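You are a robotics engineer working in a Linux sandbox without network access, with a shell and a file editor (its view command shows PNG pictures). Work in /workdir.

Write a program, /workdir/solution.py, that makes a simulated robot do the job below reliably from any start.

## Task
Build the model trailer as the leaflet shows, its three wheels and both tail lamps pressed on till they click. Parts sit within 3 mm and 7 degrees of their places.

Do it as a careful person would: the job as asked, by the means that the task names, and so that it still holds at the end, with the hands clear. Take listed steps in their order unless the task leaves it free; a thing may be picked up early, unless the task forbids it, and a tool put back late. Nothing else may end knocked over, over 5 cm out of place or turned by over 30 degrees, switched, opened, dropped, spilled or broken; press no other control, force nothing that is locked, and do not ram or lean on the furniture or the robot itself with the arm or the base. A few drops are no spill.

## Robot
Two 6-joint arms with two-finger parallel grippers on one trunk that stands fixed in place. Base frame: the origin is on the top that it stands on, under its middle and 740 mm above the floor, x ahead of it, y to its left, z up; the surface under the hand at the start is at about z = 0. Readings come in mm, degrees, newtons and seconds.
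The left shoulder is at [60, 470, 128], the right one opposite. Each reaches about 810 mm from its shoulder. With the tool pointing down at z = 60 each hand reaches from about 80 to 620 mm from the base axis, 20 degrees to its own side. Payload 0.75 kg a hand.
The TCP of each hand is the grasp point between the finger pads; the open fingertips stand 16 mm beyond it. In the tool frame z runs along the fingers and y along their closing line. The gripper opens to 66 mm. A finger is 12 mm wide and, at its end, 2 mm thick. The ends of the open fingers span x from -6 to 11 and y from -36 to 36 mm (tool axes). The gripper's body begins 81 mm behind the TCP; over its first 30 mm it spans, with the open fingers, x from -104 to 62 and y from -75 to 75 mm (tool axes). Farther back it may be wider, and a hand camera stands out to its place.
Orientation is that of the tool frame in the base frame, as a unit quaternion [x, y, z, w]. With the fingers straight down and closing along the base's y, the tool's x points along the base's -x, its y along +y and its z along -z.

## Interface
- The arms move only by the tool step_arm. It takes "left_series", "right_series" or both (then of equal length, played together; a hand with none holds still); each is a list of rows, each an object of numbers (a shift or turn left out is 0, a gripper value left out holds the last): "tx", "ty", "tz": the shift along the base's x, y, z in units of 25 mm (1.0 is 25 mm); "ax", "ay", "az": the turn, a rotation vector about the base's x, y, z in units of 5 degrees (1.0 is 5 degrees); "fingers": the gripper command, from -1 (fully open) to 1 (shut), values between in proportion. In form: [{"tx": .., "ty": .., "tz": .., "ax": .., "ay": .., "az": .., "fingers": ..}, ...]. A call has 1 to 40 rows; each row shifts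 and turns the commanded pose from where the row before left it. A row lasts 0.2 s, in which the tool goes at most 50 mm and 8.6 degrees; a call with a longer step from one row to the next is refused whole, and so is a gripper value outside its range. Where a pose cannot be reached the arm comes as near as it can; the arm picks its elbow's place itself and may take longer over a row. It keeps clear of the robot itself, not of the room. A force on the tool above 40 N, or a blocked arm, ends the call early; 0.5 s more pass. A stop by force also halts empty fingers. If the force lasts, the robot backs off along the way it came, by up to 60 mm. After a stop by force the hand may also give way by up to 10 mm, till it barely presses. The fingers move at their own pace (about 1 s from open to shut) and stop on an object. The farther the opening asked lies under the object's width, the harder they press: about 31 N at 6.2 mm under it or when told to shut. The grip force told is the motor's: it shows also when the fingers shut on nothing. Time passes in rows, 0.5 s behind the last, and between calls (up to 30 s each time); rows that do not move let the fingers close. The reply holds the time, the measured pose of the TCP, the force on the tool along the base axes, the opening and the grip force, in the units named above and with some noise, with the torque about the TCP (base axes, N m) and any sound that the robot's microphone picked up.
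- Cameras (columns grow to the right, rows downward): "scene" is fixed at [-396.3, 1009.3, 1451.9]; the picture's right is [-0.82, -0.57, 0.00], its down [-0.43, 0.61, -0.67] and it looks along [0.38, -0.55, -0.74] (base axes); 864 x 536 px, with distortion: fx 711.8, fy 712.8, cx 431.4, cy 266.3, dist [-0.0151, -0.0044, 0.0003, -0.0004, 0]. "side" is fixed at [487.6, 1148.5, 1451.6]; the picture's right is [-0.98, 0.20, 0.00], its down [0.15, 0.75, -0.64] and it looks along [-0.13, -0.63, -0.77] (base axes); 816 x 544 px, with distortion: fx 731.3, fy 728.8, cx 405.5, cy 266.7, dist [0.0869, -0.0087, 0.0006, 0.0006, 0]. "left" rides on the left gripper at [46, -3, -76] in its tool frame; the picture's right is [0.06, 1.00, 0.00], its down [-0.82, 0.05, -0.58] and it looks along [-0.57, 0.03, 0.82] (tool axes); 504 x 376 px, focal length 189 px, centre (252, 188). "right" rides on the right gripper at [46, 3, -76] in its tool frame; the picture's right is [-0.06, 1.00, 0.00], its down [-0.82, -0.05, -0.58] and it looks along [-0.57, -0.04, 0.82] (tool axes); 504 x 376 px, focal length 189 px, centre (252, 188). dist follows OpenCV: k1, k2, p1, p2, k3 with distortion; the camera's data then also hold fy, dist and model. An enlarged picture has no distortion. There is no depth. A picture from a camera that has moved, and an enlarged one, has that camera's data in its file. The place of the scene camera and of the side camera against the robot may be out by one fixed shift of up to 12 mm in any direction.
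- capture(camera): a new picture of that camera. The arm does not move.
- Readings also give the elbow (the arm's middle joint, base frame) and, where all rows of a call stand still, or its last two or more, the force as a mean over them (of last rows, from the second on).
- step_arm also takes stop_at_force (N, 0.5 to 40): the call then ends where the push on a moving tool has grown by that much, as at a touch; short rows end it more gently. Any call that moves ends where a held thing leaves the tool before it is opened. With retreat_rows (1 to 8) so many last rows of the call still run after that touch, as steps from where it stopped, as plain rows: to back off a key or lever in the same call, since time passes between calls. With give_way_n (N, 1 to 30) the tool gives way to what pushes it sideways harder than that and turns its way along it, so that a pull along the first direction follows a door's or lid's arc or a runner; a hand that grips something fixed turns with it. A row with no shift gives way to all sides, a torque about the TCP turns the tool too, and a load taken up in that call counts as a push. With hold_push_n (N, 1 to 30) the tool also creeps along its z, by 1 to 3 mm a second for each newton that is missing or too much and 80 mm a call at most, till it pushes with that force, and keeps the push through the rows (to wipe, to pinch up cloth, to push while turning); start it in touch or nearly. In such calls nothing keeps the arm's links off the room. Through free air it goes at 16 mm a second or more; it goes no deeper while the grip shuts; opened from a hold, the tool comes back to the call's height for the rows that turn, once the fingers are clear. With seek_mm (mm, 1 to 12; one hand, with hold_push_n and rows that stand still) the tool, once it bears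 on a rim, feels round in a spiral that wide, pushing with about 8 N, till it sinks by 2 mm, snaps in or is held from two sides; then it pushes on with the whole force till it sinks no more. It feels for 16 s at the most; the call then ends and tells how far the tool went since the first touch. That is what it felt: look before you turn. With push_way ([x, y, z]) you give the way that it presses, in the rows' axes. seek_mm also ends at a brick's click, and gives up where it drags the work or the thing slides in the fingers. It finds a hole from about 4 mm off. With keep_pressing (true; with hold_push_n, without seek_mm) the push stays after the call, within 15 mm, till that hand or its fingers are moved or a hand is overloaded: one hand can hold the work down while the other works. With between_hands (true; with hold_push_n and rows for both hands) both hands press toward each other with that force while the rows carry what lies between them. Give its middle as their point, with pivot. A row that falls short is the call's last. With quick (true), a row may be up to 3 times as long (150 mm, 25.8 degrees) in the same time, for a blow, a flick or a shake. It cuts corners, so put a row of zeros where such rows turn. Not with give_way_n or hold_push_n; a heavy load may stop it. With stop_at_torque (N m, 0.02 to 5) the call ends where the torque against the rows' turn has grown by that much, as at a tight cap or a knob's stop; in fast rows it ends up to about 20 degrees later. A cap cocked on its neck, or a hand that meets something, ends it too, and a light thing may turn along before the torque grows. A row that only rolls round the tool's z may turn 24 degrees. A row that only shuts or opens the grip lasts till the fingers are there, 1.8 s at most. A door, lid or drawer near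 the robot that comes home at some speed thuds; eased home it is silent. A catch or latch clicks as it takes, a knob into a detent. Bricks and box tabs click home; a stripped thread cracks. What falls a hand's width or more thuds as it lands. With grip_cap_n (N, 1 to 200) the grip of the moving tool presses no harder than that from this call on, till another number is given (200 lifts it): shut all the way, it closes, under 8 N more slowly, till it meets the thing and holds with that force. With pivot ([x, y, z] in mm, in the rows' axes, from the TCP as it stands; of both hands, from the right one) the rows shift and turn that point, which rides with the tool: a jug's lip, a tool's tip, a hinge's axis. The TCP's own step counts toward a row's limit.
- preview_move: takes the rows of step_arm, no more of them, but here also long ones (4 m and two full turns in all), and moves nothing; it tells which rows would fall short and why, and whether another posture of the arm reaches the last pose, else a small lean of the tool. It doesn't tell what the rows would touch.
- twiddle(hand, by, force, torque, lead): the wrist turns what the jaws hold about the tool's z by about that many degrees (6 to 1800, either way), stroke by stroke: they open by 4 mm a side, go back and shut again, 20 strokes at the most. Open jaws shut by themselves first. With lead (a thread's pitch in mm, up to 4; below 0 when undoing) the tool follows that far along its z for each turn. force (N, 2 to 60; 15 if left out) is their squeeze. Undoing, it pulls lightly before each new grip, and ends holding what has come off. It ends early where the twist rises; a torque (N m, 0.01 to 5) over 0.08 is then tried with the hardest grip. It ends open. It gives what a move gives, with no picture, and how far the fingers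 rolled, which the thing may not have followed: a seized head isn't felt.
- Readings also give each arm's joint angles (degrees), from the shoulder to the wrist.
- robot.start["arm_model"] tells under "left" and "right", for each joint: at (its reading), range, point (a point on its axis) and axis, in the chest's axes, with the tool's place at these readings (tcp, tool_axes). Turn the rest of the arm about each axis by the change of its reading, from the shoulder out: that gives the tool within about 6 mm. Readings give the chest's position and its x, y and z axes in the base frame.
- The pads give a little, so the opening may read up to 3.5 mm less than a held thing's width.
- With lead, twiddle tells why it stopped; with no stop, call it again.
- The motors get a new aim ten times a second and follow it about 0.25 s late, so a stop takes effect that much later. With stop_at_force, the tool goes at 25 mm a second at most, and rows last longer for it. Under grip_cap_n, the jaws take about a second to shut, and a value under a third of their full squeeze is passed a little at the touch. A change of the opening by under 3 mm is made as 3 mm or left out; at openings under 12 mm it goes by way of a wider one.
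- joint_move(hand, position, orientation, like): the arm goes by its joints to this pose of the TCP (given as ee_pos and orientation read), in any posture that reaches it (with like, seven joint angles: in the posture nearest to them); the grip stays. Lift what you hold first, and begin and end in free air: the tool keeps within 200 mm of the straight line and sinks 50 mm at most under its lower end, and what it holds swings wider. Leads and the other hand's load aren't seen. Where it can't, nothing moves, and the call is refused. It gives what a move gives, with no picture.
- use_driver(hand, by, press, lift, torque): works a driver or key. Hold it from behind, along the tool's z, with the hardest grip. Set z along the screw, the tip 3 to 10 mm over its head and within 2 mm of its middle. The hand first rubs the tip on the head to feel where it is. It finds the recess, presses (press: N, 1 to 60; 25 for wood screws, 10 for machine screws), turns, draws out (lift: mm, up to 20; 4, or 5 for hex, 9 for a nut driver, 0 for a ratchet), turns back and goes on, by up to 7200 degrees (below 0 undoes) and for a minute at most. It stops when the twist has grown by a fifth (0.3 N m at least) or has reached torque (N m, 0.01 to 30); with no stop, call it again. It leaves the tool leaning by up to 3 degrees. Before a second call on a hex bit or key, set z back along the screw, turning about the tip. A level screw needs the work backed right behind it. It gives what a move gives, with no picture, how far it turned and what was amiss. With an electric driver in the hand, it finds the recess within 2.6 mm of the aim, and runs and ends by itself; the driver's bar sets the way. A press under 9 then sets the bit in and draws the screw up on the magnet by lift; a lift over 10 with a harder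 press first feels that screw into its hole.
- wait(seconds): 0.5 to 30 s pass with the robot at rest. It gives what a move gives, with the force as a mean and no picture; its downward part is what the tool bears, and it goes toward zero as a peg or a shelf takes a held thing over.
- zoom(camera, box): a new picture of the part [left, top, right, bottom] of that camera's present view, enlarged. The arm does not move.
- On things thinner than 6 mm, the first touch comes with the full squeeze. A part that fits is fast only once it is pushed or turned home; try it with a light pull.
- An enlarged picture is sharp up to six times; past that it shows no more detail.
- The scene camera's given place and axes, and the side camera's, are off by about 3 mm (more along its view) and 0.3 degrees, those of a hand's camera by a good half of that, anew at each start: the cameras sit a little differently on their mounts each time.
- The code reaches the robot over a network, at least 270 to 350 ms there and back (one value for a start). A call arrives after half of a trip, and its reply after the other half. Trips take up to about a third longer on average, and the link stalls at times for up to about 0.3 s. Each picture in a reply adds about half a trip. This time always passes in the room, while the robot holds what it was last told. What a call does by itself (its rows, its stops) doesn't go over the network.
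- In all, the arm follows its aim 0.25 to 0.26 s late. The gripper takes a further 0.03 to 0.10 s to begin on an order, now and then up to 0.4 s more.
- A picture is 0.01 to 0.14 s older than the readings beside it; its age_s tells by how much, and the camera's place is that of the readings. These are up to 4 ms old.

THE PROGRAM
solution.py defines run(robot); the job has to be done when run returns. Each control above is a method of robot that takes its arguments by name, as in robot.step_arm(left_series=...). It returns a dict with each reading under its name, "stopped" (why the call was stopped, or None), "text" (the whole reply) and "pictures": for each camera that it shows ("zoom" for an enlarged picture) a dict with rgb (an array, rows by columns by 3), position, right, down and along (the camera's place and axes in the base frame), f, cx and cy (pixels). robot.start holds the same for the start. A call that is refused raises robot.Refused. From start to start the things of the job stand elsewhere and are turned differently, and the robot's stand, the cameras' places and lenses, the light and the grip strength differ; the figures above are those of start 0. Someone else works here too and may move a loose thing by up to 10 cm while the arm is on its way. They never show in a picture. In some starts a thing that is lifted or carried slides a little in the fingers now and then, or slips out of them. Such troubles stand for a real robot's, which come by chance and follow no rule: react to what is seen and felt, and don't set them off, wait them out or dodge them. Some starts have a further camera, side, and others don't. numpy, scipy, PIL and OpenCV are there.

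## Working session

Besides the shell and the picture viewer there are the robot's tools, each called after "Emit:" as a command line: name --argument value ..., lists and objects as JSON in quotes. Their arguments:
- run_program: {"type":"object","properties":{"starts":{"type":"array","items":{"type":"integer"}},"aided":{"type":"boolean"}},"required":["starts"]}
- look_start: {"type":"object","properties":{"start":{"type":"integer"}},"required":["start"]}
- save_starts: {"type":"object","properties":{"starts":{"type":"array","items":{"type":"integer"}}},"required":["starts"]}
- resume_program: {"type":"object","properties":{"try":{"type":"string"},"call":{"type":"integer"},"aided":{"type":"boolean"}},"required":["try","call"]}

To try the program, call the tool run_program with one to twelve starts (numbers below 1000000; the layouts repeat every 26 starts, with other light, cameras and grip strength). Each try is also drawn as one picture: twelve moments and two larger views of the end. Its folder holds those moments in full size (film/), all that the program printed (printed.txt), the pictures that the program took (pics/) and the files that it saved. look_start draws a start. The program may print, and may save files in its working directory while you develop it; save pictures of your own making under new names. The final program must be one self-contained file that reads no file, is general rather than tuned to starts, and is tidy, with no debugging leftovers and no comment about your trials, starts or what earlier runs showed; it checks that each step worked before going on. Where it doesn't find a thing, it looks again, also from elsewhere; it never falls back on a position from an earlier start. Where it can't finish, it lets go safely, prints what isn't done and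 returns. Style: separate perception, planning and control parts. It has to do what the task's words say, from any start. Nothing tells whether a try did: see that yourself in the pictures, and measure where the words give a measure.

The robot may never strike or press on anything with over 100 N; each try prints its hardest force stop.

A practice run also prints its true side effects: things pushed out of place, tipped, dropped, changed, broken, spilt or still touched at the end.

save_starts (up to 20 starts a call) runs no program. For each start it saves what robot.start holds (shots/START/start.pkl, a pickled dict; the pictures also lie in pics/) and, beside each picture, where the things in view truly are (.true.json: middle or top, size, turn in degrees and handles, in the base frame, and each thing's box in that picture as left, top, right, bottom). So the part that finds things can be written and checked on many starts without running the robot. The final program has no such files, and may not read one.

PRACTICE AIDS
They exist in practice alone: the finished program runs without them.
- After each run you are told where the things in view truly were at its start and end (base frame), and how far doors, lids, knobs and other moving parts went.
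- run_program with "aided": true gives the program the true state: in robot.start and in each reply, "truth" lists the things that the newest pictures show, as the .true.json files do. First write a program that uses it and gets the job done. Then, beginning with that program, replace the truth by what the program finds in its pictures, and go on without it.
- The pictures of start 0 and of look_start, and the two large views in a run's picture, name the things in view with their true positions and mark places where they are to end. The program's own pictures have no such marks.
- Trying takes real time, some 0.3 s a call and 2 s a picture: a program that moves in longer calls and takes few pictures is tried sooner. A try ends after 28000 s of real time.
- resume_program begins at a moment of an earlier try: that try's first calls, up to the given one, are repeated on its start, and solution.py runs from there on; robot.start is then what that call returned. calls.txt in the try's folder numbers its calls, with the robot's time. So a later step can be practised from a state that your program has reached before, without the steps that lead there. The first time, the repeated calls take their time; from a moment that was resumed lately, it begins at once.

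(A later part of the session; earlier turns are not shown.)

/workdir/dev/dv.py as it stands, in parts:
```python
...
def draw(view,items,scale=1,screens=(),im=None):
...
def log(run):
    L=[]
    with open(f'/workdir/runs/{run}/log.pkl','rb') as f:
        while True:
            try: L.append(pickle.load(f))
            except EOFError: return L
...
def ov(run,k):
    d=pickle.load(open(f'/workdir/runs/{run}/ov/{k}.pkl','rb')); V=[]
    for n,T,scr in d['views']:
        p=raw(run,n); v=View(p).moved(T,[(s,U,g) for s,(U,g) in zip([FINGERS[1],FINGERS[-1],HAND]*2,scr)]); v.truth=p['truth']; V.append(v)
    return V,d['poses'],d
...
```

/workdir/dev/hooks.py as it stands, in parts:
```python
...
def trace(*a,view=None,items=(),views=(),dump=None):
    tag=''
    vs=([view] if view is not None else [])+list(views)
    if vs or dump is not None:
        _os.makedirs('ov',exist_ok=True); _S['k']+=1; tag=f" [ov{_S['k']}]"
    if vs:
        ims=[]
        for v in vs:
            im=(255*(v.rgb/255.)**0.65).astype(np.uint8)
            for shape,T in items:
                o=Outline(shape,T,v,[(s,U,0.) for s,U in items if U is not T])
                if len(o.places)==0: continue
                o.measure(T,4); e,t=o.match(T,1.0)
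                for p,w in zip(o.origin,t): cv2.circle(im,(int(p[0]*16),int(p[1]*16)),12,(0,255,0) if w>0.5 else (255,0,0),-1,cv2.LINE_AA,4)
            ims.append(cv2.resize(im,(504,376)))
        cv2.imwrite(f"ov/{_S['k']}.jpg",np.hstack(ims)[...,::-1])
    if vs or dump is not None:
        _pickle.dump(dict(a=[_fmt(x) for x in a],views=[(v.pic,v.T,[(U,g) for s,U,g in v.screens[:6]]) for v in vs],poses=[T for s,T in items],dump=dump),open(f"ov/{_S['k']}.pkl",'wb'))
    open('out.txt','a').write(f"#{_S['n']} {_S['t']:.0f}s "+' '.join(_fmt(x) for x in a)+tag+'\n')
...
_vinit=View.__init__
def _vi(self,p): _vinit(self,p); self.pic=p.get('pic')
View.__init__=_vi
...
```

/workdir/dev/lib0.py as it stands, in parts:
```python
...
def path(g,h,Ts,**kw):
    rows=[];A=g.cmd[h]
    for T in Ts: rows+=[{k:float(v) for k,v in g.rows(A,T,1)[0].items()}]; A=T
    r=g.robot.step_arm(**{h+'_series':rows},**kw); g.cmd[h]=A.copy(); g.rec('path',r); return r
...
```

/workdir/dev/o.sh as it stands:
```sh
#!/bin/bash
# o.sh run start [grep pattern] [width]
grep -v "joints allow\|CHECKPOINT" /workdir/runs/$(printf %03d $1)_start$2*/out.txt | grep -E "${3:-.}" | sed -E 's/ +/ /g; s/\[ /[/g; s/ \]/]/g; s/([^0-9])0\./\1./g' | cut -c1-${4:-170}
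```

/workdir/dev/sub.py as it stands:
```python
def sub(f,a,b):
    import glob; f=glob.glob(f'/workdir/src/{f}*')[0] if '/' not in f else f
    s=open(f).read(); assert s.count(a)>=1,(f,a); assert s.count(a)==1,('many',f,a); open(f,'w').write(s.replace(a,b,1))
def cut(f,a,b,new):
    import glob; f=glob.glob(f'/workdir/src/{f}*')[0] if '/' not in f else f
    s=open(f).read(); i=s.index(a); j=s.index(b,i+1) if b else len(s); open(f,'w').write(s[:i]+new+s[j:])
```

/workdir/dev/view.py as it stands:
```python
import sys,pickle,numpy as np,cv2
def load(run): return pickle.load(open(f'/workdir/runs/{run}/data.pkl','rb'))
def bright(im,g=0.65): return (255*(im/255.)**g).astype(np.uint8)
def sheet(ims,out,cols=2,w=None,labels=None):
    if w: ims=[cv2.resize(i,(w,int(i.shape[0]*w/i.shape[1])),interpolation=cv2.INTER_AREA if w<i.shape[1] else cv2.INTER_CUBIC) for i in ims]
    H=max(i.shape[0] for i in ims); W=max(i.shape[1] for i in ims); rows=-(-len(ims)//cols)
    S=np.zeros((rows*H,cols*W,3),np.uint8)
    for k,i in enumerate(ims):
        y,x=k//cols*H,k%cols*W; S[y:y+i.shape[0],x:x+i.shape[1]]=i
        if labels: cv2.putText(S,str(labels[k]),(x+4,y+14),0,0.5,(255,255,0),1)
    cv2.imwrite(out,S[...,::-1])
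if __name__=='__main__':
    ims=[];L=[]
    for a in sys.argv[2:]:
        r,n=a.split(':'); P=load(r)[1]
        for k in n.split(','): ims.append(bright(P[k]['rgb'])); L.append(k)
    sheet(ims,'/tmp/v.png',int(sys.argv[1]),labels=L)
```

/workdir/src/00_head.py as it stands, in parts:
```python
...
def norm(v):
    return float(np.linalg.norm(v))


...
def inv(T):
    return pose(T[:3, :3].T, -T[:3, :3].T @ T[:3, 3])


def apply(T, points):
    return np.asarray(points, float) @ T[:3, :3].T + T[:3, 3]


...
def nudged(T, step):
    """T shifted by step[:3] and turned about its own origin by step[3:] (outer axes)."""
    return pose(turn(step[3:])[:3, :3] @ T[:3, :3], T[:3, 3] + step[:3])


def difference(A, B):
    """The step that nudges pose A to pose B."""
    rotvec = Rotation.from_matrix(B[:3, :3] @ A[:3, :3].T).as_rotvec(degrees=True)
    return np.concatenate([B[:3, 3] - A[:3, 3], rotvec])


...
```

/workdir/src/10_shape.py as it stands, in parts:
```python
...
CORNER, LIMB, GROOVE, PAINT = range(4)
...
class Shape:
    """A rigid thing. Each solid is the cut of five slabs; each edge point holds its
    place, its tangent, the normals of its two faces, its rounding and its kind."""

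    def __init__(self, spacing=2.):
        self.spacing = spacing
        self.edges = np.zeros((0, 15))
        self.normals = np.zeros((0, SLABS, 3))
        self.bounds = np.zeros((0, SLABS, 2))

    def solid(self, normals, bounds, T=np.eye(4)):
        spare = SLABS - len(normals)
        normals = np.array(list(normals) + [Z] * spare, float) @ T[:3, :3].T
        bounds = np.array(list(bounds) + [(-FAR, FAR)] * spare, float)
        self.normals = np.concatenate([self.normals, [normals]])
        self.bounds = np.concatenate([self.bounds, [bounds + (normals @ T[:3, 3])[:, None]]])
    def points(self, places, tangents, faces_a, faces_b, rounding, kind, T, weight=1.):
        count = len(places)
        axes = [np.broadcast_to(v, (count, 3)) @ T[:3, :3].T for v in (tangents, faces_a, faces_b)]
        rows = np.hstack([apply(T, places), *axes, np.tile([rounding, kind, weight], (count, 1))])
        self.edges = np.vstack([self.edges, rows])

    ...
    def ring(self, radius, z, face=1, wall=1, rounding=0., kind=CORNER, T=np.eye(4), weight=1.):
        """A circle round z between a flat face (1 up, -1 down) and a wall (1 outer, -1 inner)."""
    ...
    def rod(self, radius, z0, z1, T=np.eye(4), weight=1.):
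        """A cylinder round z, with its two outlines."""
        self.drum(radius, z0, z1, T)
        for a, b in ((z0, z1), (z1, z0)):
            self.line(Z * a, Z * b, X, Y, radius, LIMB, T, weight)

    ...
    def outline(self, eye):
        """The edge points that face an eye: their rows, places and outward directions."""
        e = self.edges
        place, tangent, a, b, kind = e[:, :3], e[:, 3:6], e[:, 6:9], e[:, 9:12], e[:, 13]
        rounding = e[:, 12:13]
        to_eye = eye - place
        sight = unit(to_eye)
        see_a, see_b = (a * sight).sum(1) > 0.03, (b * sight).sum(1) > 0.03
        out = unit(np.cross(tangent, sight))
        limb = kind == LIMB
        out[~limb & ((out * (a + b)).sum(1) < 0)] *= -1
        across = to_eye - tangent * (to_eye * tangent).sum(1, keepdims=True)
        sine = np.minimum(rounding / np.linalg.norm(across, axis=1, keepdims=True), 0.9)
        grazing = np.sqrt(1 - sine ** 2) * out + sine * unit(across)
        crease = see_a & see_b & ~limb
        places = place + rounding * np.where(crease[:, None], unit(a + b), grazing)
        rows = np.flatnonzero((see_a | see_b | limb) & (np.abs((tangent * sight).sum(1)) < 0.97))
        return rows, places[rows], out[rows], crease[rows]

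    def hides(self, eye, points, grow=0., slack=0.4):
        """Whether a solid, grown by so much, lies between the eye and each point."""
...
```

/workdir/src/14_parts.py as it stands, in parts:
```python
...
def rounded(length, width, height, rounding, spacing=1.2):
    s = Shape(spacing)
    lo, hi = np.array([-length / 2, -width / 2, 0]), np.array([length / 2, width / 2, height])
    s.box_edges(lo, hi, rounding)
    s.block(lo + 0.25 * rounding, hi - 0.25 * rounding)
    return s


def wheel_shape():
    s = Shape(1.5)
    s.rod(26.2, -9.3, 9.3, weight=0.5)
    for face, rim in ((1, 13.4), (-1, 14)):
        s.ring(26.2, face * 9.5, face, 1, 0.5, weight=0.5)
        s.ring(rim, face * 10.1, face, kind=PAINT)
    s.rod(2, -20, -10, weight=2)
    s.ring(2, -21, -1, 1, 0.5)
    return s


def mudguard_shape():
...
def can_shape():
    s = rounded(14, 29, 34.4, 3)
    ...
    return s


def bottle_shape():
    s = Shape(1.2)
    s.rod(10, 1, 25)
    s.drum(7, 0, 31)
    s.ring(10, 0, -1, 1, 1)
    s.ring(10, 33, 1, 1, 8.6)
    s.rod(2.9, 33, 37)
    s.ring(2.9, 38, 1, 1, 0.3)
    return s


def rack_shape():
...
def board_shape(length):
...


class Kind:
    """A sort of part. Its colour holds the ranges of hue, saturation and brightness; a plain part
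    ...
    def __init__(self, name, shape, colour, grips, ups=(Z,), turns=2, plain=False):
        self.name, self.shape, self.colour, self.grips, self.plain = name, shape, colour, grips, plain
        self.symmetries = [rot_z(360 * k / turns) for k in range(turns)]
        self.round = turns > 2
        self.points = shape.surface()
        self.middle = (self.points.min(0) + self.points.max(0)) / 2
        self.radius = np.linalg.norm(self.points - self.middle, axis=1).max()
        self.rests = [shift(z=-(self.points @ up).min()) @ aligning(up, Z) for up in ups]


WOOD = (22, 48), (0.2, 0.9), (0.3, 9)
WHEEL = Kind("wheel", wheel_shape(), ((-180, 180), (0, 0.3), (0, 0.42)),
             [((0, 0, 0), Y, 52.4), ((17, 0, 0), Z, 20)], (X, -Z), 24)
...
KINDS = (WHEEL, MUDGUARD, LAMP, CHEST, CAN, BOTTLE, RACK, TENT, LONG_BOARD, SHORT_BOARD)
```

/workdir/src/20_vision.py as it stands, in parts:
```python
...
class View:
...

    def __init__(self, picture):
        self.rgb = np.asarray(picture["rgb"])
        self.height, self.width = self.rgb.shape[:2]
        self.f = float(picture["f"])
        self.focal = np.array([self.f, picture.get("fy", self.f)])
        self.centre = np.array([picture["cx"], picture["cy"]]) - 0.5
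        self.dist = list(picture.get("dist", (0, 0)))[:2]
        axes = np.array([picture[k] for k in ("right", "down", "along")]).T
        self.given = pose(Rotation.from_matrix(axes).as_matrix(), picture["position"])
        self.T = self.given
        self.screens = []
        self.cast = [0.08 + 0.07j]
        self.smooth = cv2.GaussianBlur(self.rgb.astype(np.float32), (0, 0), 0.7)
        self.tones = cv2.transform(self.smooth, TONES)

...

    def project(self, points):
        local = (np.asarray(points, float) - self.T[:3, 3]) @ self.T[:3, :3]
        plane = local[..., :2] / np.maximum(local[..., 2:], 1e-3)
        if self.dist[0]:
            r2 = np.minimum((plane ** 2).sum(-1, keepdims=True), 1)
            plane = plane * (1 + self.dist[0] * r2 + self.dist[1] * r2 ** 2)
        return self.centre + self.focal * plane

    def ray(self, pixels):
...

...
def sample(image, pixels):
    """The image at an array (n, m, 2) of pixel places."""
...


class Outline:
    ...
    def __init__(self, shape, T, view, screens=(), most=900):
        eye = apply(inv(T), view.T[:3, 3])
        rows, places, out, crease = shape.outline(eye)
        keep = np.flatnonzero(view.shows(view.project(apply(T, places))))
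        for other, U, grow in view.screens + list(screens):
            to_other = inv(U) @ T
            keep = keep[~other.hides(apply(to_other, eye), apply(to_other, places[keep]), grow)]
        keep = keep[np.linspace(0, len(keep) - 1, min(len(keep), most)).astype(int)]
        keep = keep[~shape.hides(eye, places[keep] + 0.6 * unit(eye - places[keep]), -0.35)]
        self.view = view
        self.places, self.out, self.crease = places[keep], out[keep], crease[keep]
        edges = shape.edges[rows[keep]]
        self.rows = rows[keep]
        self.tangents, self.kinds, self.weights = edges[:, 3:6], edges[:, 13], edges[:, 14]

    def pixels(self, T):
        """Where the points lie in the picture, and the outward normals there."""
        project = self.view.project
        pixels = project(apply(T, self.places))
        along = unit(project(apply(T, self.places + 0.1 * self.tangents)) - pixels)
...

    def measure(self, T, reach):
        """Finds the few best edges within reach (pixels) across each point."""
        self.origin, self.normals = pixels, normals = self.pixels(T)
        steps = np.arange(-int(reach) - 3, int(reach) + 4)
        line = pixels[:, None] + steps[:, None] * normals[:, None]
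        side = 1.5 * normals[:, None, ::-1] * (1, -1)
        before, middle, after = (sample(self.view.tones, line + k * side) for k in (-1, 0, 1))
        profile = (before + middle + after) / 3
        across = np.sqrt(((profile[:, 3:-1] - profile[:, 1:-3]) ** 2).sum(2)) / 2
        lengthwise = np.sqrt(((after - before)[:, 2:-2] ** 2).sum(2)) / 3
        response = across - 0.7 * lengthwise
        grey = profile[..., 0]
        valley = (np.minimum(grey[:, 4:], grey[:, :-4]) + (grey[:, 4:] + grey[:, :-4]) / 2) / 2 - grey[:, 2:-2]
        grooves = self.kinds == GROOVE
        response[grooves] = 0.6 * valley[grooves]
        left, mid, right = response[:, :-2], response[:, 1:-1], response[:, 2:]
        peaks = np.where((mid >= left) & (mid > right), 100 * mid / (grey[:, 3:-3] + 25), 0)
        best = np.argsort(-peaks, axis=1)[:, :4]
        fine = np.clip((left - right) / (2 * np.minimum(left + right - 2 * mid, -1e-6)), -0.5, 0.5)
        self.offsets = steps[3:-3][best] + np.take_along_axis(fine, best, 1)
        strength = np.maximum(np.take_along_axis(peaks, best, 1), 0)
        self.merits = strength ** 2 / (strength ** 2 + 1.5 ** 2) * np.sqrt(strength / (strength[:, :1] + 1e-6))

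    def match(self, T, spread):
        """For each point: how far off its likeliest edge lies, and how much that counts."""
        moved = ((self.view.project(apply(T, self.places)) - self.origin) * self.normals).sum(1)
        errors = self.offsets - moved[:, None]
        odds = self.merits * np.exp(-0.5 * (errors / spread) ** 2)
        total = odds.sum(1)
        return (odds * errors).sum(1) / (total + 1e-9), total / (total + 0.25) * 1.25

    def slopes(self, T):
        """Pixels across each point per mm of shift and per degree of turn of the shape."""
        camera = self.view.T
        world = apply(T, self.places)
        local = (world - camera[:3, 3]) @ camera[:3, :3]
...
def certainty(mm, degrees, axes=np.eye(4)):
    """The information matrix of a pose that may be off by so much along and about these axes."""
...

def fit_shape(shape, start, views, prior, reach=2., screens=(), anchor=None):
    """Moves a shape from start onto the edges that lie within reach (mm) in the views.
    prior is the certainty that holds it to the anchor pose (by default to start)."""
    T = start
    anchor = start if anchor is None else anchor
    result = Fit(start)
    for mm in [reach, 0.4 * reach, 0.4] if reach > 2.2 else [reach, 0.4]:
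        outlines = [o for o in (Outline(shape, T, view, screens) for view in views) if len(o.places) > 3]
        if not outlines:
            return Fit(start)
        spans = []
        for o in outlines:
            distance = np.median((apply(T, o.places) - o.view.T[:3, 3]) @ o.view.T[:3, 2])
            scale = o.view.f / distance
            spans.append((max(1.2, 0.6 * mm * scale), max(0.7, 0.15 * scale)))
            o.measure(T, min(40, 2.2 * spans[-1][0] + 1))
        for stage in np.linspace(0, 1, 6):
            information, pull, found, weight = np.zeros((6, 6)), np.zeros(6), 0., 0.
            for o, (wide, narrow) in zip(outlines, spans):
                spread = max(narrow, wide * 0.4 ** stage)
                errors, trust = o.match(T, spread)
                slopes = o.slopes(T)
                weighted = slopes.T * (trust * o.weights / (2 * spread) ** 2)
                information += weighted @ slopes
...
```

```bash
cd /workdir; cat >> dev/dv.py <<'E'
import re
def lines(run,pat):
    L=open(f'/workdir/runs/{run}/out.txt').read().replace('\n     ',' ')
    return [(int(m.group(1)),l) for l in L.split('\n') if re.search(pat,l) for m in [re.search(r'\[ov(\d+)\]',l)] if m]
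E
cat > /tmp/a.py <<'E'
exec(open('/workdir/dev/dv.py').read())
def hs(v,cast):
    red, green, blue = cv2.split(np.log(v.smooth + 8))
    c = red - (green + blue) / 2 + 0.866j * (green - blue)-cast
    return np.angle(c,deg=True),np.abs(c),np.exp((red+green+blue)/3)
# statistics inside well-fitted parts
for run,cast in (('010_start6',0.02j),('010_start7',.05+.045j),('010_start16',.02+.04j)):
  for kind in KINDS:
    A=[];B=[]
    for k,l in lines(run,'(found|pick) '+kind.name):
        if float(re.search(kind.name+r' (\S+)',l).group(1))<(0.6 if kind is WHEEL else 0.78): continue
        V,P,d=ov(run,k); v=V[0]; T=P[0]
        px=np.stack(np.meshgrid(np.arange(0,504,4),np.arange(0,376,4)),-1).reshape(-1,2)
        eye=apply(inv(T),v.T[:3,3]); far=apply(inv(T),v.T[:3,3]+v.ray(px)*600)
        ins=kind.shape.hides(eye,far,-0.8); out=kind.shape.hides(eye,far,6)&~kind.shape.hides(eye,far,2)
        H=np.stack(hs(v,cast),-1)[px[:,1],px[:,0]]; A.append(H[ins]);B.append(H[out])
    if A:
        A=np.vstack(A);B=np.vstack(B); p=lambda a,i,f:'/'.join(f%x for x in np.percentile(a[:,i],[5,50,95]))
        print(run[9:],kind.name[:9].ljust(9),'in',p(A,0,'%.0f'),p(A,1,'%.2f'),p(A,2,'%.0f'),' out',p(B,0,'%.0f'),p(B,1,'%.2f'),p(B,2,'%.0f'))
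E
python /tmp/a.py | sort -k2,2 -s
```

```text
6 gas bottl in -148/-144/47 0.34/0.75/0.92 55/73/107  out 36/38/40 0.38/0.43/0.49 72/107/119
7 gas bottl in -146/-142/44 0.27/0.73/0.88 58/70/103  out 34/35/36 0.44/0.48/0.52 65/98/110
16 gas bottl in -147/-143/46 0.31/0.75/0.92 48/67/97  out 36/37/39 0.39/0.45/0.52 65/94/104
7 jerry can in 2/3/5 0.65/1.05/1.15 43/50/62  out 1/34/36 0.05/0.50/0.56 69/85/99
16 jerry can in 1/3/11 0.70/0.99/1.13 42/56/82  out -3/34/47 0.01/0.04/0.50 59/102/120
6 long boar in 30/34/36 0.43/0.65/0.73 56/80/119  out 28/35/37 0.16/0.45/0.53 49/101/140
7 long boar in 32/35/37 0.42/0.63/0.71 48/80/123  out 28/36/38 0.08/0.44/0.52 40/93/132
16 long boar in 31/35/36 0.45/0.65/0.72 53/75/108  out 32/36/37 0.11/0.46/0.53 49/91/133
6 mudguard  in 77/83/88 0.20/0.25/0.36 60/93/105  out -161/-104/73 0.01/0.02/0.38 94/128/147
7 mudguard  in 81/88/92 0.21/0.28/0.35 63/95/112  out -167/36/39 0.03/0.34/0.42 97/124/162
16 mudguard  in 78/83/86 0.23/0.32/0.36 59/84/99  out 34/37/38 0.28/0.44/0.50 73/103/130
6 roof rack in -171/-76/170 0.00/0.02/0.27 45/120/141  out 30/39/43 0.05/0.44/0.53 28/67/105
7 roof rack in -21/-2/32 0.03/0.04/0.34 62/109/125  out 31/35/37 0.40/0.49/0.56 26/61/93
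6 short boa in 21/34/36 0.11/0.63/0.73 45/75/110  out -5/35/39 0.01/0.46/0.54 43/97/127
7 short boa in 33/35/37 0.53/0.64/0.70 53/73/106  out -162/37/85 0.01/0.45/0.50 59/103/133
16 short boa in 31/35/36 0.45/0.65/0.72 53/74/101  out 33/37/53 0.01/0.46/0.52 49/93/125
6 tail lamp in 32/37/39 0.90/1.25/1.47 58/82/92  out 35/38/40 0.45/0.49/0.58 71/88/102
7 tail lamp in 30/36/38 0.87/1.28/1.45 63/90/105  out 33/35/36 0.49/0.53/0.61 74/95/112
16 tail lamp in 32/37/39 0.96/1.26/1.51 57/81/92  out 35/37/39 0.47/0.51/0.60 69/87/101
6 tent case in 39/42/44 0.21/0.36/0.38 62/121/127  out 35/38/41 0.36/0.46/0.52 56/81/121
7 tent case in 33/38/39 0.26/0.40/0.41 57/113/116  out 32/35/37 0.38/0.50/0.56 51/72/104
16 tent case in 38/41/43 0.26/0.38/0.39 71/119/126  out 34/37/40 0.37/0.47/0.54 51/77/120
6 tool ches in 52/53/54 1.11/1.38/1.47 85/90/112  out 37/39/41 0.42/0.48/0.56 72/88/112
7 tool ches in 51/52/52 1.18/1.44/1.48 91/94/106  out 33/36/37 0.46/0.51/0.60 55/87/108
16 tool ches in 52/53/53 1.17/1.42/1.50 83/87/110  out 36/38/40 0.45/0.50/0.57 70/87/109
6 wheel     in -76/8/75 0.01/0.05/0.13 30/43/72  out 22/36/38 0.02/0.45/0.52 59/96/107
7 wheel     in -142/10/117 0.00/0.02/0.12 29/43/74  out 34/37/39 0.29/0.42/0.49 62/98/112
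16 wheel     in -29/14/40 0.01/0.03/0.13 27/45/70  out 33/36/38 0.28/0.40/0.50 63/109/129
```

```bash
cd /workdir; cat > /tmp/a.py <<'E'
exec(open('/workdir/dev/dv.py').read())
ims=[];L=[]
for run,pat,n in (('010_start7','pick tail lamp',1),('010_start16','pick tail lamp',1),('010_start6','pick tool chest',1),('010_start16','found tool chest',1),('010_start6','PLACED tool chest',1),('010_start16','pick jerry',1),('010_start16','found jerry',2),('010_start6','pick tent',1),('010_start16','pick wheel',1),('010_start6','found wheel',1),('010_start16','PLACED left tail',1),('010_start7','PLACED left tail',1)):
    for k,l in lines(run,pat)[:n]:
        ims.append(bright(ov(run,k)[0][0].rgb)); L.append(f'{run[9:]}:{k}')
sheet(ims[:12],'/tmp/v.png',4,w=450,labels=L)
E
python /tmp/a.py; cat dev/view.py
```

```text
import sys,pickle,numpy as np,cv2
def load(run): return pickle.load(open(f'/workdir/runs/{run}/data.pkl','rb'))
def bright(im,g=0.65): return (255*(im/255.)**g).astype(np.uint8)
def sheet(ims,out,cols=2,w=None,labels=None):
    if w: ims=[cv2.resize(i,(w,int(i.shape[0]*w/i.shape[1])),interpolation=cv2.INTER_AREA if w<i.shape[1] else cv2.INTER_CUBIC) for i in ims]
    H=max(i.shape[0] for i in ims); W=max(i.shape[1] for i in ims); rows=-(-len(ims)//cols)
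    S=np.zeros((rows*H,cols*W,3),np.uint8)
    for k,i in enumerate(ims):
        y,x=k//cols*H,k%cols*W; S[y:y+i.shape[0],x:x+i.shape[1]]=i
        if labels: cv2.putText(S,str(labels[k]),(x+4,y+14),0,0.5,(255,255,0),1)
    cv2.imwrite(out,S[...,::-1])
if __name__=='__main__':
    ims=[];L=[]
    for a in sys.argv[2:]:
        r,n=a.split(':'); P=load(r)[1]
        for k in n.split(','): ims.append(bright(P[k]['rgb'])); L.append(k)
    sheet(ims,'/tmp/v.png',int(sys.argv[1]),labels=L)
```

View /tmp/v.png

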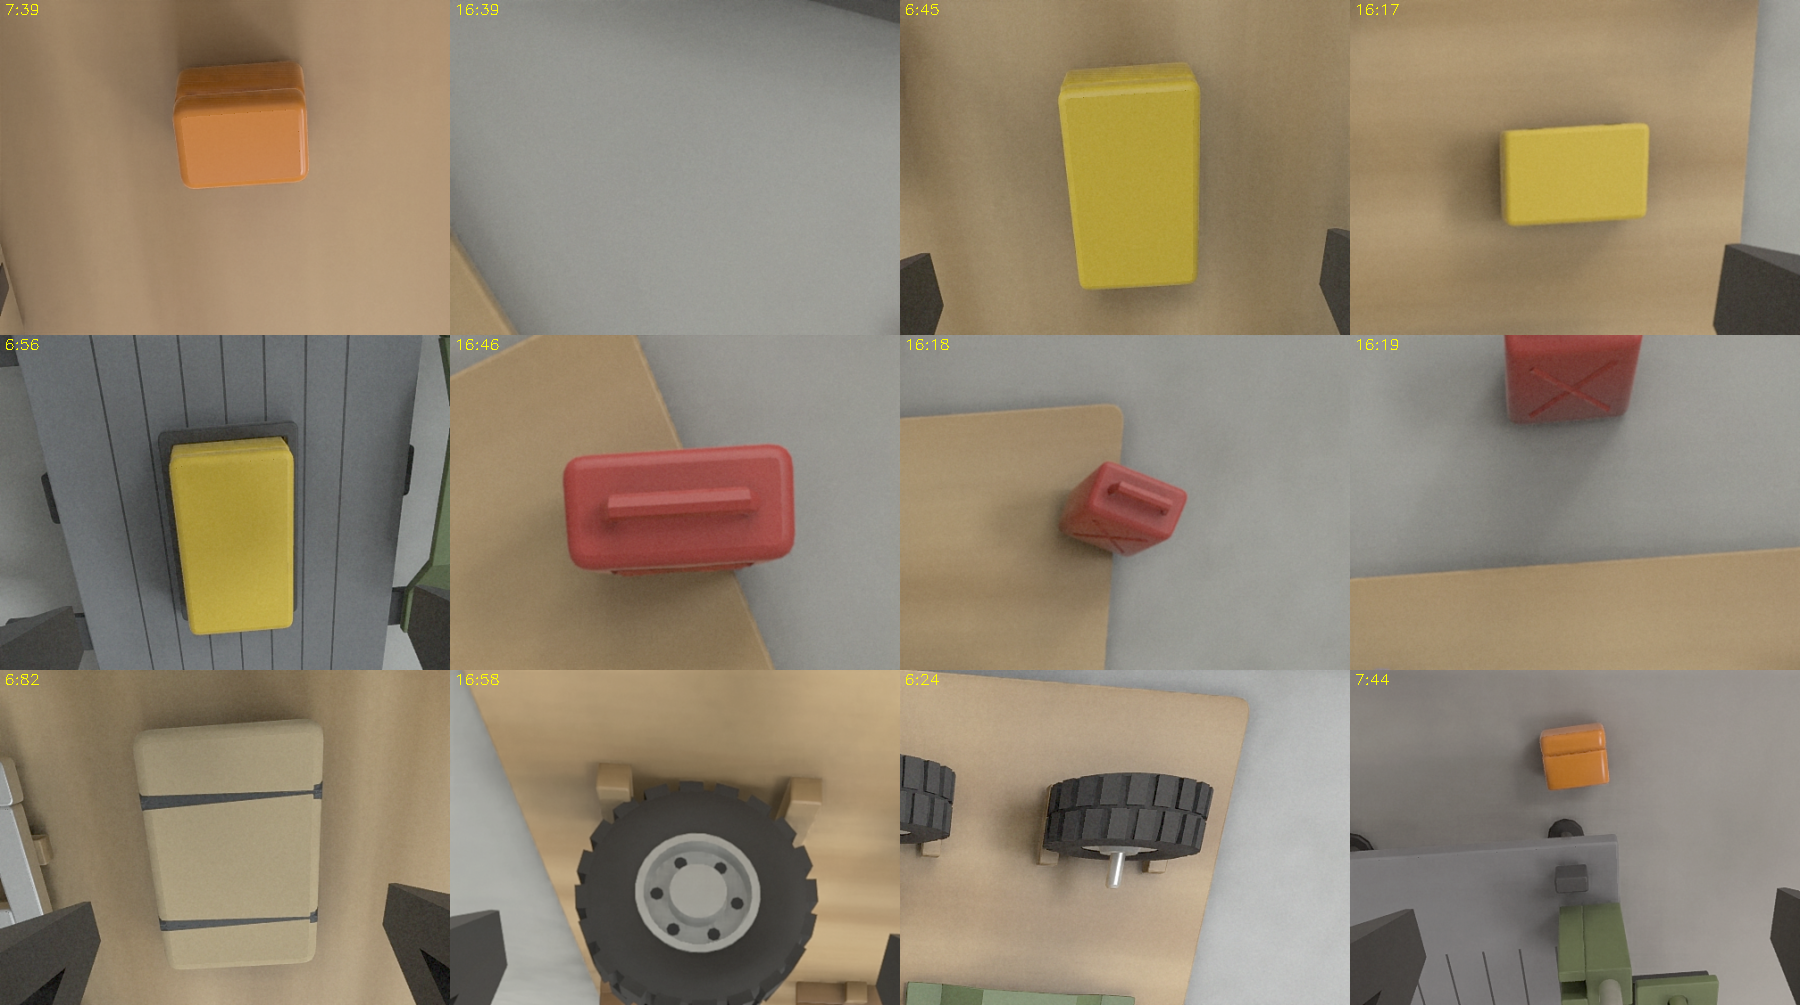

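```bash
cd /workdir; cat > /tmp/e.py <<'E'
import sys; sys.path.insert(0,'/workdir/dev')
from sub import *
sub('10','''    place, its tangent, the normals of its two faces, its rounding and its kind."""

    def __init__(self, spacing=2.):
        self.spacing = spacing
        self.edges = np.zeros((0, 15))
''','''    place, its tangent, the normals of its two faces, its rounding, its kind, its weight and
    its tint: the thing's colour lies inside the edge (1), outside it (-1) or need not show (0)."""

    def __init__(self, spacing=2.):
        self.spacing, self.tint = spacing, 1
        self.colour, self.plain = None, False
        self.edges = np.zeros((0, 16))
''')
sub('10','np.tile([rounding, kind, weight], (count, 1))','np.tile([rounding, kind, weight, self.tint], (count, 1))')
sub('10','''        rows = np.flatnonzero((see_a | see_b | limb) & (np.abs((tangent * sight).sum(1)) < 0.97))
''','''        blurred = crease & (rounding[:, 0] > 1.5)
        rows = np.flatnonzero((see_a | see_b | limb) & ~blurred & (np.abs((tangent * sight).sum(1)) < 0.97))
''')
sub('20','''    def __init__(self, picture):
''','''    def __init__(self, picture, cast=0j):
''')
sub('20','''        self.cast = [0.08 + 0.07j]
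''','''        self.cast, self.masks = cast, {}
''')
sub('20','''    def project(self, points):''','''    def chroma(self):
        """Each pixel's hue and saturation as one complex number, and its brightness."""
        red, green, blue = cv2.split(np.log(self.smooth + 8))
        return red - (green + blue) / 2 + np.complex64(0.866j) * (green - blue), np.exp((red + green + blue) / 3)

    def grey(self):
        """The colour cast that the camera gives to the grey table."""
        chroma, light = self.chroma()
        grey = chroma[(np.abs(chroma - 0.1) < 0.2) & (light > 80)]
        return complex(np.median(grey.real), np.median(grey.imag)) if len(grey) > 1000 else self.cast

    def mask(self, colour):
        """1 for the pixels within these ranges of hue, saturation and brightness."""
        if colour not in self.masks:
            chroma, light = self.chroma()
            values = np.angle(chroma - self.cast, deg=True), np.abs(chroma - self.cast), light
            self.masks[colour] = np.all([(lo <= v) & (v <= hi) for v, (lo, hi) in zip(values, colour)], 0).astype(np.float32)
        return self.masks[colour]

    def project(self, points):''')
sub('20','''edges[:, 3:6], edges[:, 13], edges[:, 14]
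''','''edges[:, 3:6], edges[:, 13], edges[:, 14]
        self.colour, self.tints = shape.colour, edges[:, 15]
        self.rim = np.zeros(len(keep), bool)
        if shape.colour and not shape.plain:
            self.rim = ~shape.hides(eye, self.places + 1.5 * self.out, slack=-200) | (self.tints < 0)
''')
cut('20','    def measure(self, T, reach):','    def match(','''    def measure(self, T, reach):
        """Finds the few best edges within reach (pixels) across each point."""
        self.origin, self.normals = pixels, normals = self.pixels(T)
        stride = max(1., reach / 25)
        steps = stride * np.arange(-int(reach / stride) - 3, int(reach / stride) + 4)
        line = pixels[:, None] + steps[:, None] * normals[:, None]
        side = 1.5 * normals[:, None, ::-1] * (1, -1)
        before, middle, after = (sample(self.view.tones, line + k * side) for k in (-1, 0, 1))
        profile = (before + middle + after) / 3
        across = np.sqrt(((profile[:, 3:-1] - profile[:, 1:-3]) ** 2).sum(2)) / 2
        lengthwise = np.sqrt(((after - before)[:, 2:-2] ** 2).sum(2)) / 3
        response = across - 0.7 * lengthwise
        grey = profile[..., 0]
        valley = (np.minimum(grey[:, 4:], grey[:, :-4]) + (grey[:, 4:] + grey[:, :-4]) / 2) / 2 - grey[:, 2:-2]
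        grooves = self.kinds == GROOVE
        response[grooves] = 0.6 * valley[grooves]
        left, mid, right = response[:, :-2], response[:, 1:-1], response[:, 2:]
        peaks = np.where((mid >= left) & (mid > right), np.maximum(100 * mid / (grey[:, 3:-3] + 25), 0), 0)
        fitting = self.colouring(line) if self.colour else 1
        merits = fitting * peaks ** 2 / (peaks ** 2 + 1.5 ** 2) * np.sqrt(
            np.minimum(1, peaks / ((fitting * peaks).max(1, keepdims=True) + 1e-6)))
        best = np.argsort(-merits, axis=1)[:, :4]
        fine = np.clip((left - right) / (2 * np.minimum(left + right - 2 * mid, -1e-6)), -0.5, 0.5)
        self.offsets = steps[3:-3][best] + stride * np.take_along_axis(fine, best, 1)
        self.merits = np.take_along_axis(merits, best, 1)

    def colouring(self, line):
        """How well the colours on both sides of each place on the lines suit the shape's edge."""
        member = sample(self.view.mask(self.colour), line)
        inner, outer = (member[:, :-6] + member[:, 1:-5]) / 2, (member[:, 5:-1] + member[:, 6:]) / 2
        tints = self.tints[:, None]
        own, other = np.where(tints < 0, outer, inner), np.where(tints < 0, inner, outer)
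        return np.where(tints == 0, 1, np.minimum(1, 0.02 + 1.6 * own) * (1 - 0.9 * self.rim[:, None] * other ** 2))

''')
sub('20','o.measure(T, min(40, 2.2 * spans[-1][0] + 1))','o.measure(T, 2.2 * spans[-1][0] + 1)')
sub('20','''    for mm in [reach, 0.4 * reach, 0.4] if reach > 2.2 else [reach, 0.4]:''','''    for mm in np.geomspace(reach, 0.4, 2 + (reach > 2.2) + (reach > 6.5)):''')
sub('14','''    for face, rim in ((1, 13.4), (-1, 14)):
        s.ring(26.2, face * 9.5, face, 1, 0.5, weight=0.5)
        s.ring(rim, face * 10.1, face, kind=PAINT)
''','''    for face in (1, -1):
        s.ring(26.2, face * 9.5, face, 1, 0.5, weight=0.5)
    s.tint = -1
    for face, rim in ((1, 13.4), (-1, 14)):
        s.ring(rim, face * 10.1, face, kind=PAINT, weight=2)
    s.tint = 0
''')
sub('14','''    s.rod(2.9, 33, 37)''','''    s.tint = 0
    s.rod(2.9, 33, 37)''')
sub('14','''        self.symmetries =''','''        shape.colour, shape.plain = colour, plain
        self.symmetries =''')
cut('14','WOOD = ','KINDS =','''WOOD = (24, 44), (0.35, 0.9), (25, 300)
WHEEL = Kind("wheel", wheel_shape(), ((-180, 180), (0, 0.22), (0, 70)),
             [((0, 0, 0), Y, 52.4), ((17, 0, 0), Z, 20)], (X, -Z), 24)
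MUDGUARD = Kind("mudguard", mudguard_shape(), ((60, 130), (0.12, 0.9), (15, 300)), [((0, 0, 16), Y, 24)], (Z, Y, -Z))
LAMP = Kind("tail lamp", rounded(12, 18, 14.5, 2), ((20, 45), (0.75, 9), (15, 300)), [((0, 0, 9), Y, 18)], (Z, X, Y))
CHEST = Kind("tool chest", rounded(44, 28, 24, 2.6), ((45, 65), (0.7, 9), (15, 300)),
             [((0, 0, 15), Y, 28), ((0, 0, 15), X, 44)], (Z, Y, X))
CAN = Kind("jerry can", can_shape(), ((-20, 18), (0.4, 9), (15, 300)), [((0, 0, 25), Y, 29), ((0, 0, 25), X, 14)], (Z, X, Y))
BOTTLE = Kind("gas bottle", bottle_shape(), ((-170, -100), (0.25, 9), (15, 300)), [((0, 0, 20), Y, 20)], (Z, X), 24)
LONG_BOARD = Kind("long board", board_shape(139), WOOD, [((0, 0, 22), Y, 4)], (Z, Y), plain=True)
SHORT_BOARD = Kind("short board", board_shape(75), WOOD, [((0, 0, 22), Y, 4)], (Z, Y), plain=True)
RACK = Kind("roof rack", rack_shape(), ((-180, 180), (0, 0.2), (40, 300)), [((0, 0, 4), X, 10)], plain=True)
TENT = Kind("tent case", rounded(70, 50, 20, 4.3), ((30, 60), (0.15, 0.55), (35, 300)), [((0, 0, 11), Y, 50)], plain=True)
''')
E
python /tmp/e.py; sed -i 's/^def _vi(self,p): _vinit(self,p)/def _vi(self,p,*a): _vinit(self,p,*a)/' dev/hooks.py
cat >> dev/dv.py <<'E'
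_ov=ov; _C={}
def ov(run,k):
    V,P,d=_ov(run,k)
    for i,v in enumerate(V):
        if 'casts' in d: v.cast=d['casts'][i]
        else: v.cast={'010_start6':-.01+0.02j,'010_start7':.05+.045j,'010_start16':.02+.04j}.get(run,.05+.05j)
    return V,P,d
E
sed -i "s/poses=\[T for s,T in items\],dump=dump)/poses=[T for s,T in items],dump=dump,casts=[v.cast for v in vs])/" dev/hooks.py
cat > /tmp/a.py <<'E'
exec(open('/workdir/dev/dv.py').read())
rng=np.random.default_rng(0); ims=[];Lb=[]
for run in ('010_start6','010_start7','010_start16'):
  for kind in KINDS:
    for k,l in lines(run,' pick '+kind.name):
        V,P,d=ov(run,k); pr=certainty((20,20,4),(1,1,20))
        t=time.time(); f=fit_shape(kind.shape,P[0],V,pr,10); t=time.time()-t
        f=fit_shape(kind.shape,f.T,V,pr,3)
        R=[fit_shape(kind.shape,nudged(f.T,rng.normal(size=6)*(4,4,3,0,0,5)),V,pr,10) for i in range(10)]
        e=np.array([norm(difference(f.T,r.T)[:3]) for r in R])
        print(run[9:],k,kind.name,'%.2f'%f.support,f.count,'low %.1f'%apply(f.T,kind.points)[:,2].min(),'ok',(e<1.5).sum(),'bad sup',np.array([r.support for r,x in zip(R,e) if x>=1.5]).round(2)[:4],'%.2fs'%t)
        if f.support<0.85: ims.append(draw(V[0],[(kind.shape,f.T)])); Lb.append(f'{run[9:]}:{k}')
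sheet(ims[:12],'/tmp/v.png',4,w=420,labels=Lb)
E
python /tmp/a.py
```

```text
6 63 wheel 0.50 166 low 3.7 ok 10 bad sup [] 0.04s
6 33 mudguard 0.95 211 low 0.7 ok 10 bad sup [] 0.07s
6 45 tool chest 0.96 118 low 7.4 ok 10 bad sup [] 0.03s
6 57 gas bottle 0.74 61 low 6.0 ok 8 bad sup [0.68 0.7 ] 0.02s
6 82 tent case 0.84 198 low 7.8 ok 10 bad sup [] 0.03s
6 64 long board 0.90 165 low 16.9 ok 3 bad sup [0.89 0.9  0.9  0.89] 0.03s
6 70 short board 0.99 104 low 8.0 ok 4 bad sup [0.9  0.94 0.94 0.83] 0.03s
7 58 wheel 0.68 239 low 4.4 ok 10 bad sup [] 0.04s
7 33 mudguard 0.97 218 low 0.7 ok 10 bad sup [] 0.03s
7 39 tail lamp 0.97 68 low 6.5 ok 10 bad sup [] 0.03s
7 45 tool chest 0.95 118 low 7.0 ok 10 bad sup [] 0.04s
7 51 jerry can 0.78 116 low 5.7 ok 10 bad sup [] 0.03s
7 57 gas bottle 0.02 53 low 6.5 ok 0 bad sup [0.04 0.03 0.03 0.02] 0.03s
7 82 tent case 0.81 208 low 5.0 ok 10 bad sup [] 0.04s
7 70 long board 0.90 168 low 15.1 ok 4 bad sup [0.43 0.9  0.9  0.87] 0.03s
7 76 short board 0.55 102 low 15.9 ok 6 bad sup [0.88 0.86 0.64 0.85] 0.04s
16 58 wheel 0.63 181 low 6.3 ok 10 bad sup [] 0.04s
16 33 mudguard 0.98 218 low 7.2 ok 9 bad sup [0.48] 0.05s
16 39 tail lamp 0.01 46 low 6.0 ok 2 bad sup [0.01 0.01 0.01 0.01] 0.03s
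16 40 tool chest 0.97 118 low 7.4 ok 10 bad sup [] 0.03s
16 46 jerry can 0.84 116 low 6.1 ok 10 bad sup [] 0.03s
16 52 gas bottle 0.69 61 low 4.1 ok 6 bad sup [0.66 0.72 0.72 0.71] 0.07s
16 82 tent case 0.81 198 low 7.4 ok 9 bad sup [0.79] 0.05s
16 70 long board 0.97 172 low 7.3 ok 6 bad sup [0.36 0.97 0.48 0.47] 0.03s
16 76 short board 0.95 102 low 7.3 ok 4 bad sup [0.9  0.9  0.79 0.79] 0.02s
```

View /tmp/v.png

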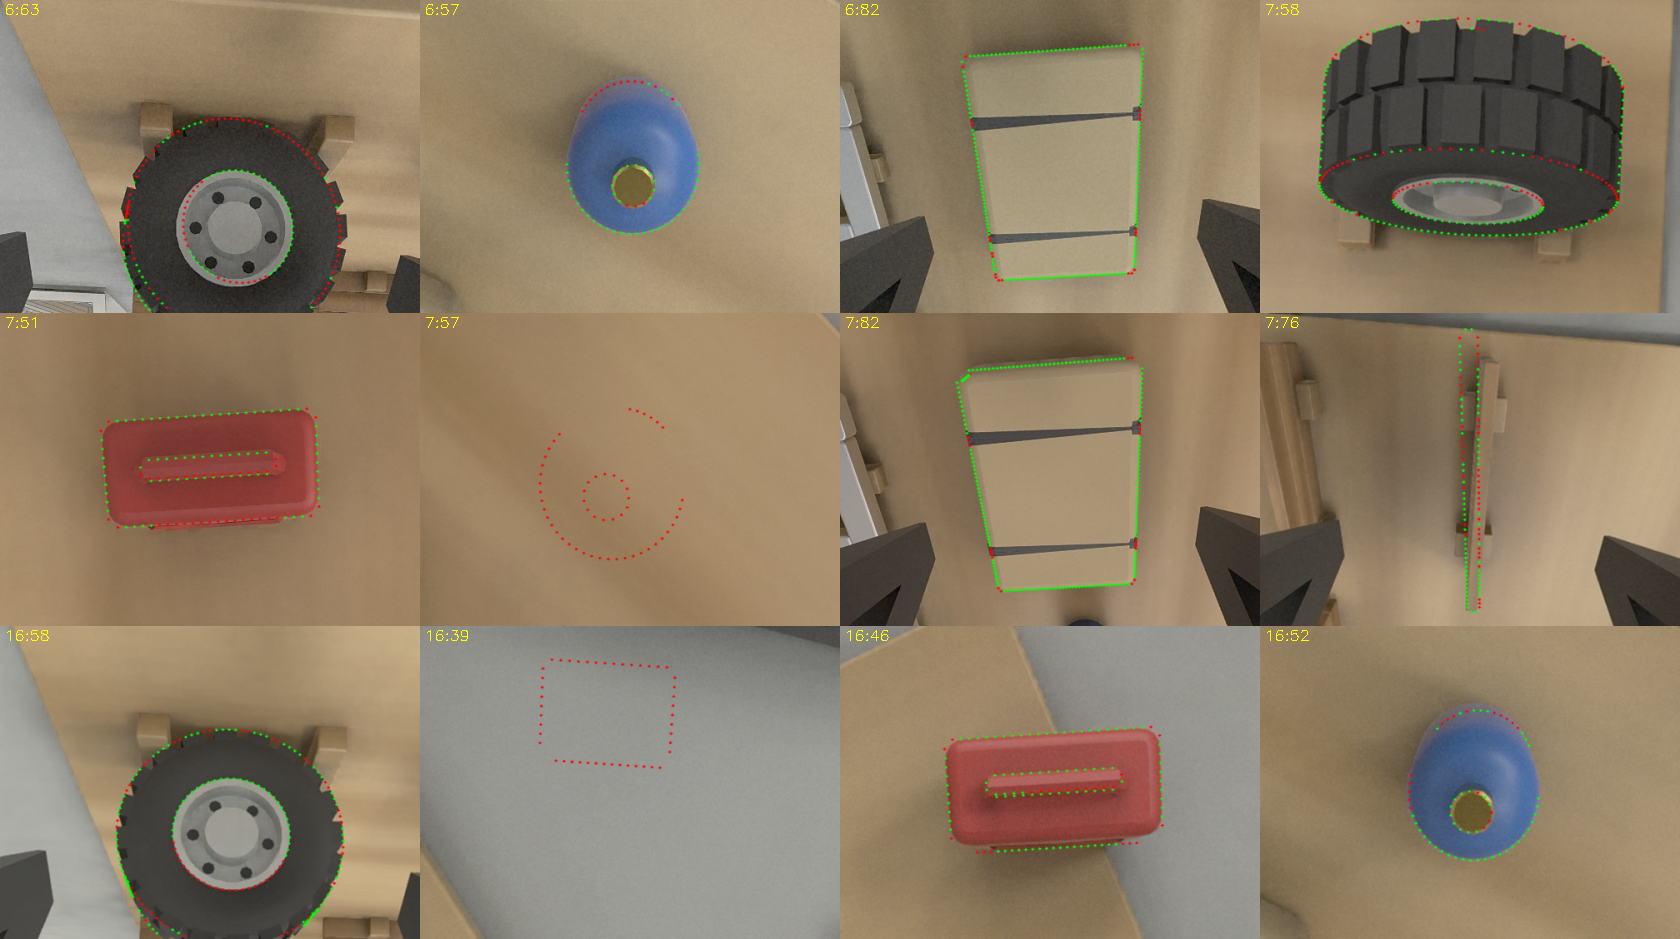

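```bash
cd /workdir; cat > /tmp/a.py <<'E'
exec(open('/workdir/dev/dv.py').read())
ims=[];L=[]
for run in ('010_start6','010_start16'):
    ls=lines(run,'.'); k0=lines(run,'pick wheel')[0][0]
    print(run,[(k,l.split()[2]) for k,l in ls if k0<=k<k0+12])
for run,k,i in (('010_start16',60,0),('010_start16',60,1),('010_start16',69,0),('010_start7',69,0),('010_start16',24,0),('010_start7',25,0)):
    ims.append(bright(ov(run,k)[0][i].rgb)); L.append(f'{run[9:]}:{k}')
sheet(ims,'/tmp/v.png',3,labels=L)
E
python /tmp/a.py; dev/o.sh 9 3 "ov" 90 | tail -8
```

```text
010_start6 [(63, 'pick'), (64, 'pick'), (65, 'track'), (66, 'gauge'), (67, 'gauge'), (68, 'gauge'), (69, 'PLACED'), (70, 'pick'), (71, 'track'), (72, 'gauge'), (73, 'gauge'), (74, 'gauge')]
010_start16 [(58, 'pick'), (59, 'track'), (60, 'gauge'), (61, 'gauge'), (62, 'gauge'), (63, 'gauge'), (64, 'gauge'), (65, 'gauge'), (66, 'gauge'), (67, 'gauge'), (68, 'gauge'), (69, 'PLACED')]
#40 95s sight right .86 717 [ov13]
#42 101s sight right .92 719 [ov14]
#44 105s survey right [44.12 -14.81 102.01 5.79 101.62 47.52] [1.6 -1.45 -4.76 -.04 .76 -.
#46 109s survey right [24.91 20.18 58.6 2.11 112.55 28.79] [-.37 1.44 -5.54 -.05 1.14 -.1]
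#48 112s survey right [8.66 -7.48 94.63 -2.12 105.25 11.05] [2.08 1.99 -5.41 -.19 .81 -.28
#51 117s survey left [-42.53 -15.19 101.81 -9.78 104.24 -42.55] [.57 -.11 -6.83 -.01 .96 -
#53 120s survey left [-23.09 19.72 58.63 -6.07 115.13 -23.56] [2.08 1.35 -6.41 -.12 1.16 -
#55 123s survey left [-6.87 -8.11 94.79 -1.79 107.93 -5.77] [-1.61 .14 -2.77 .09 .83 -.07]
```

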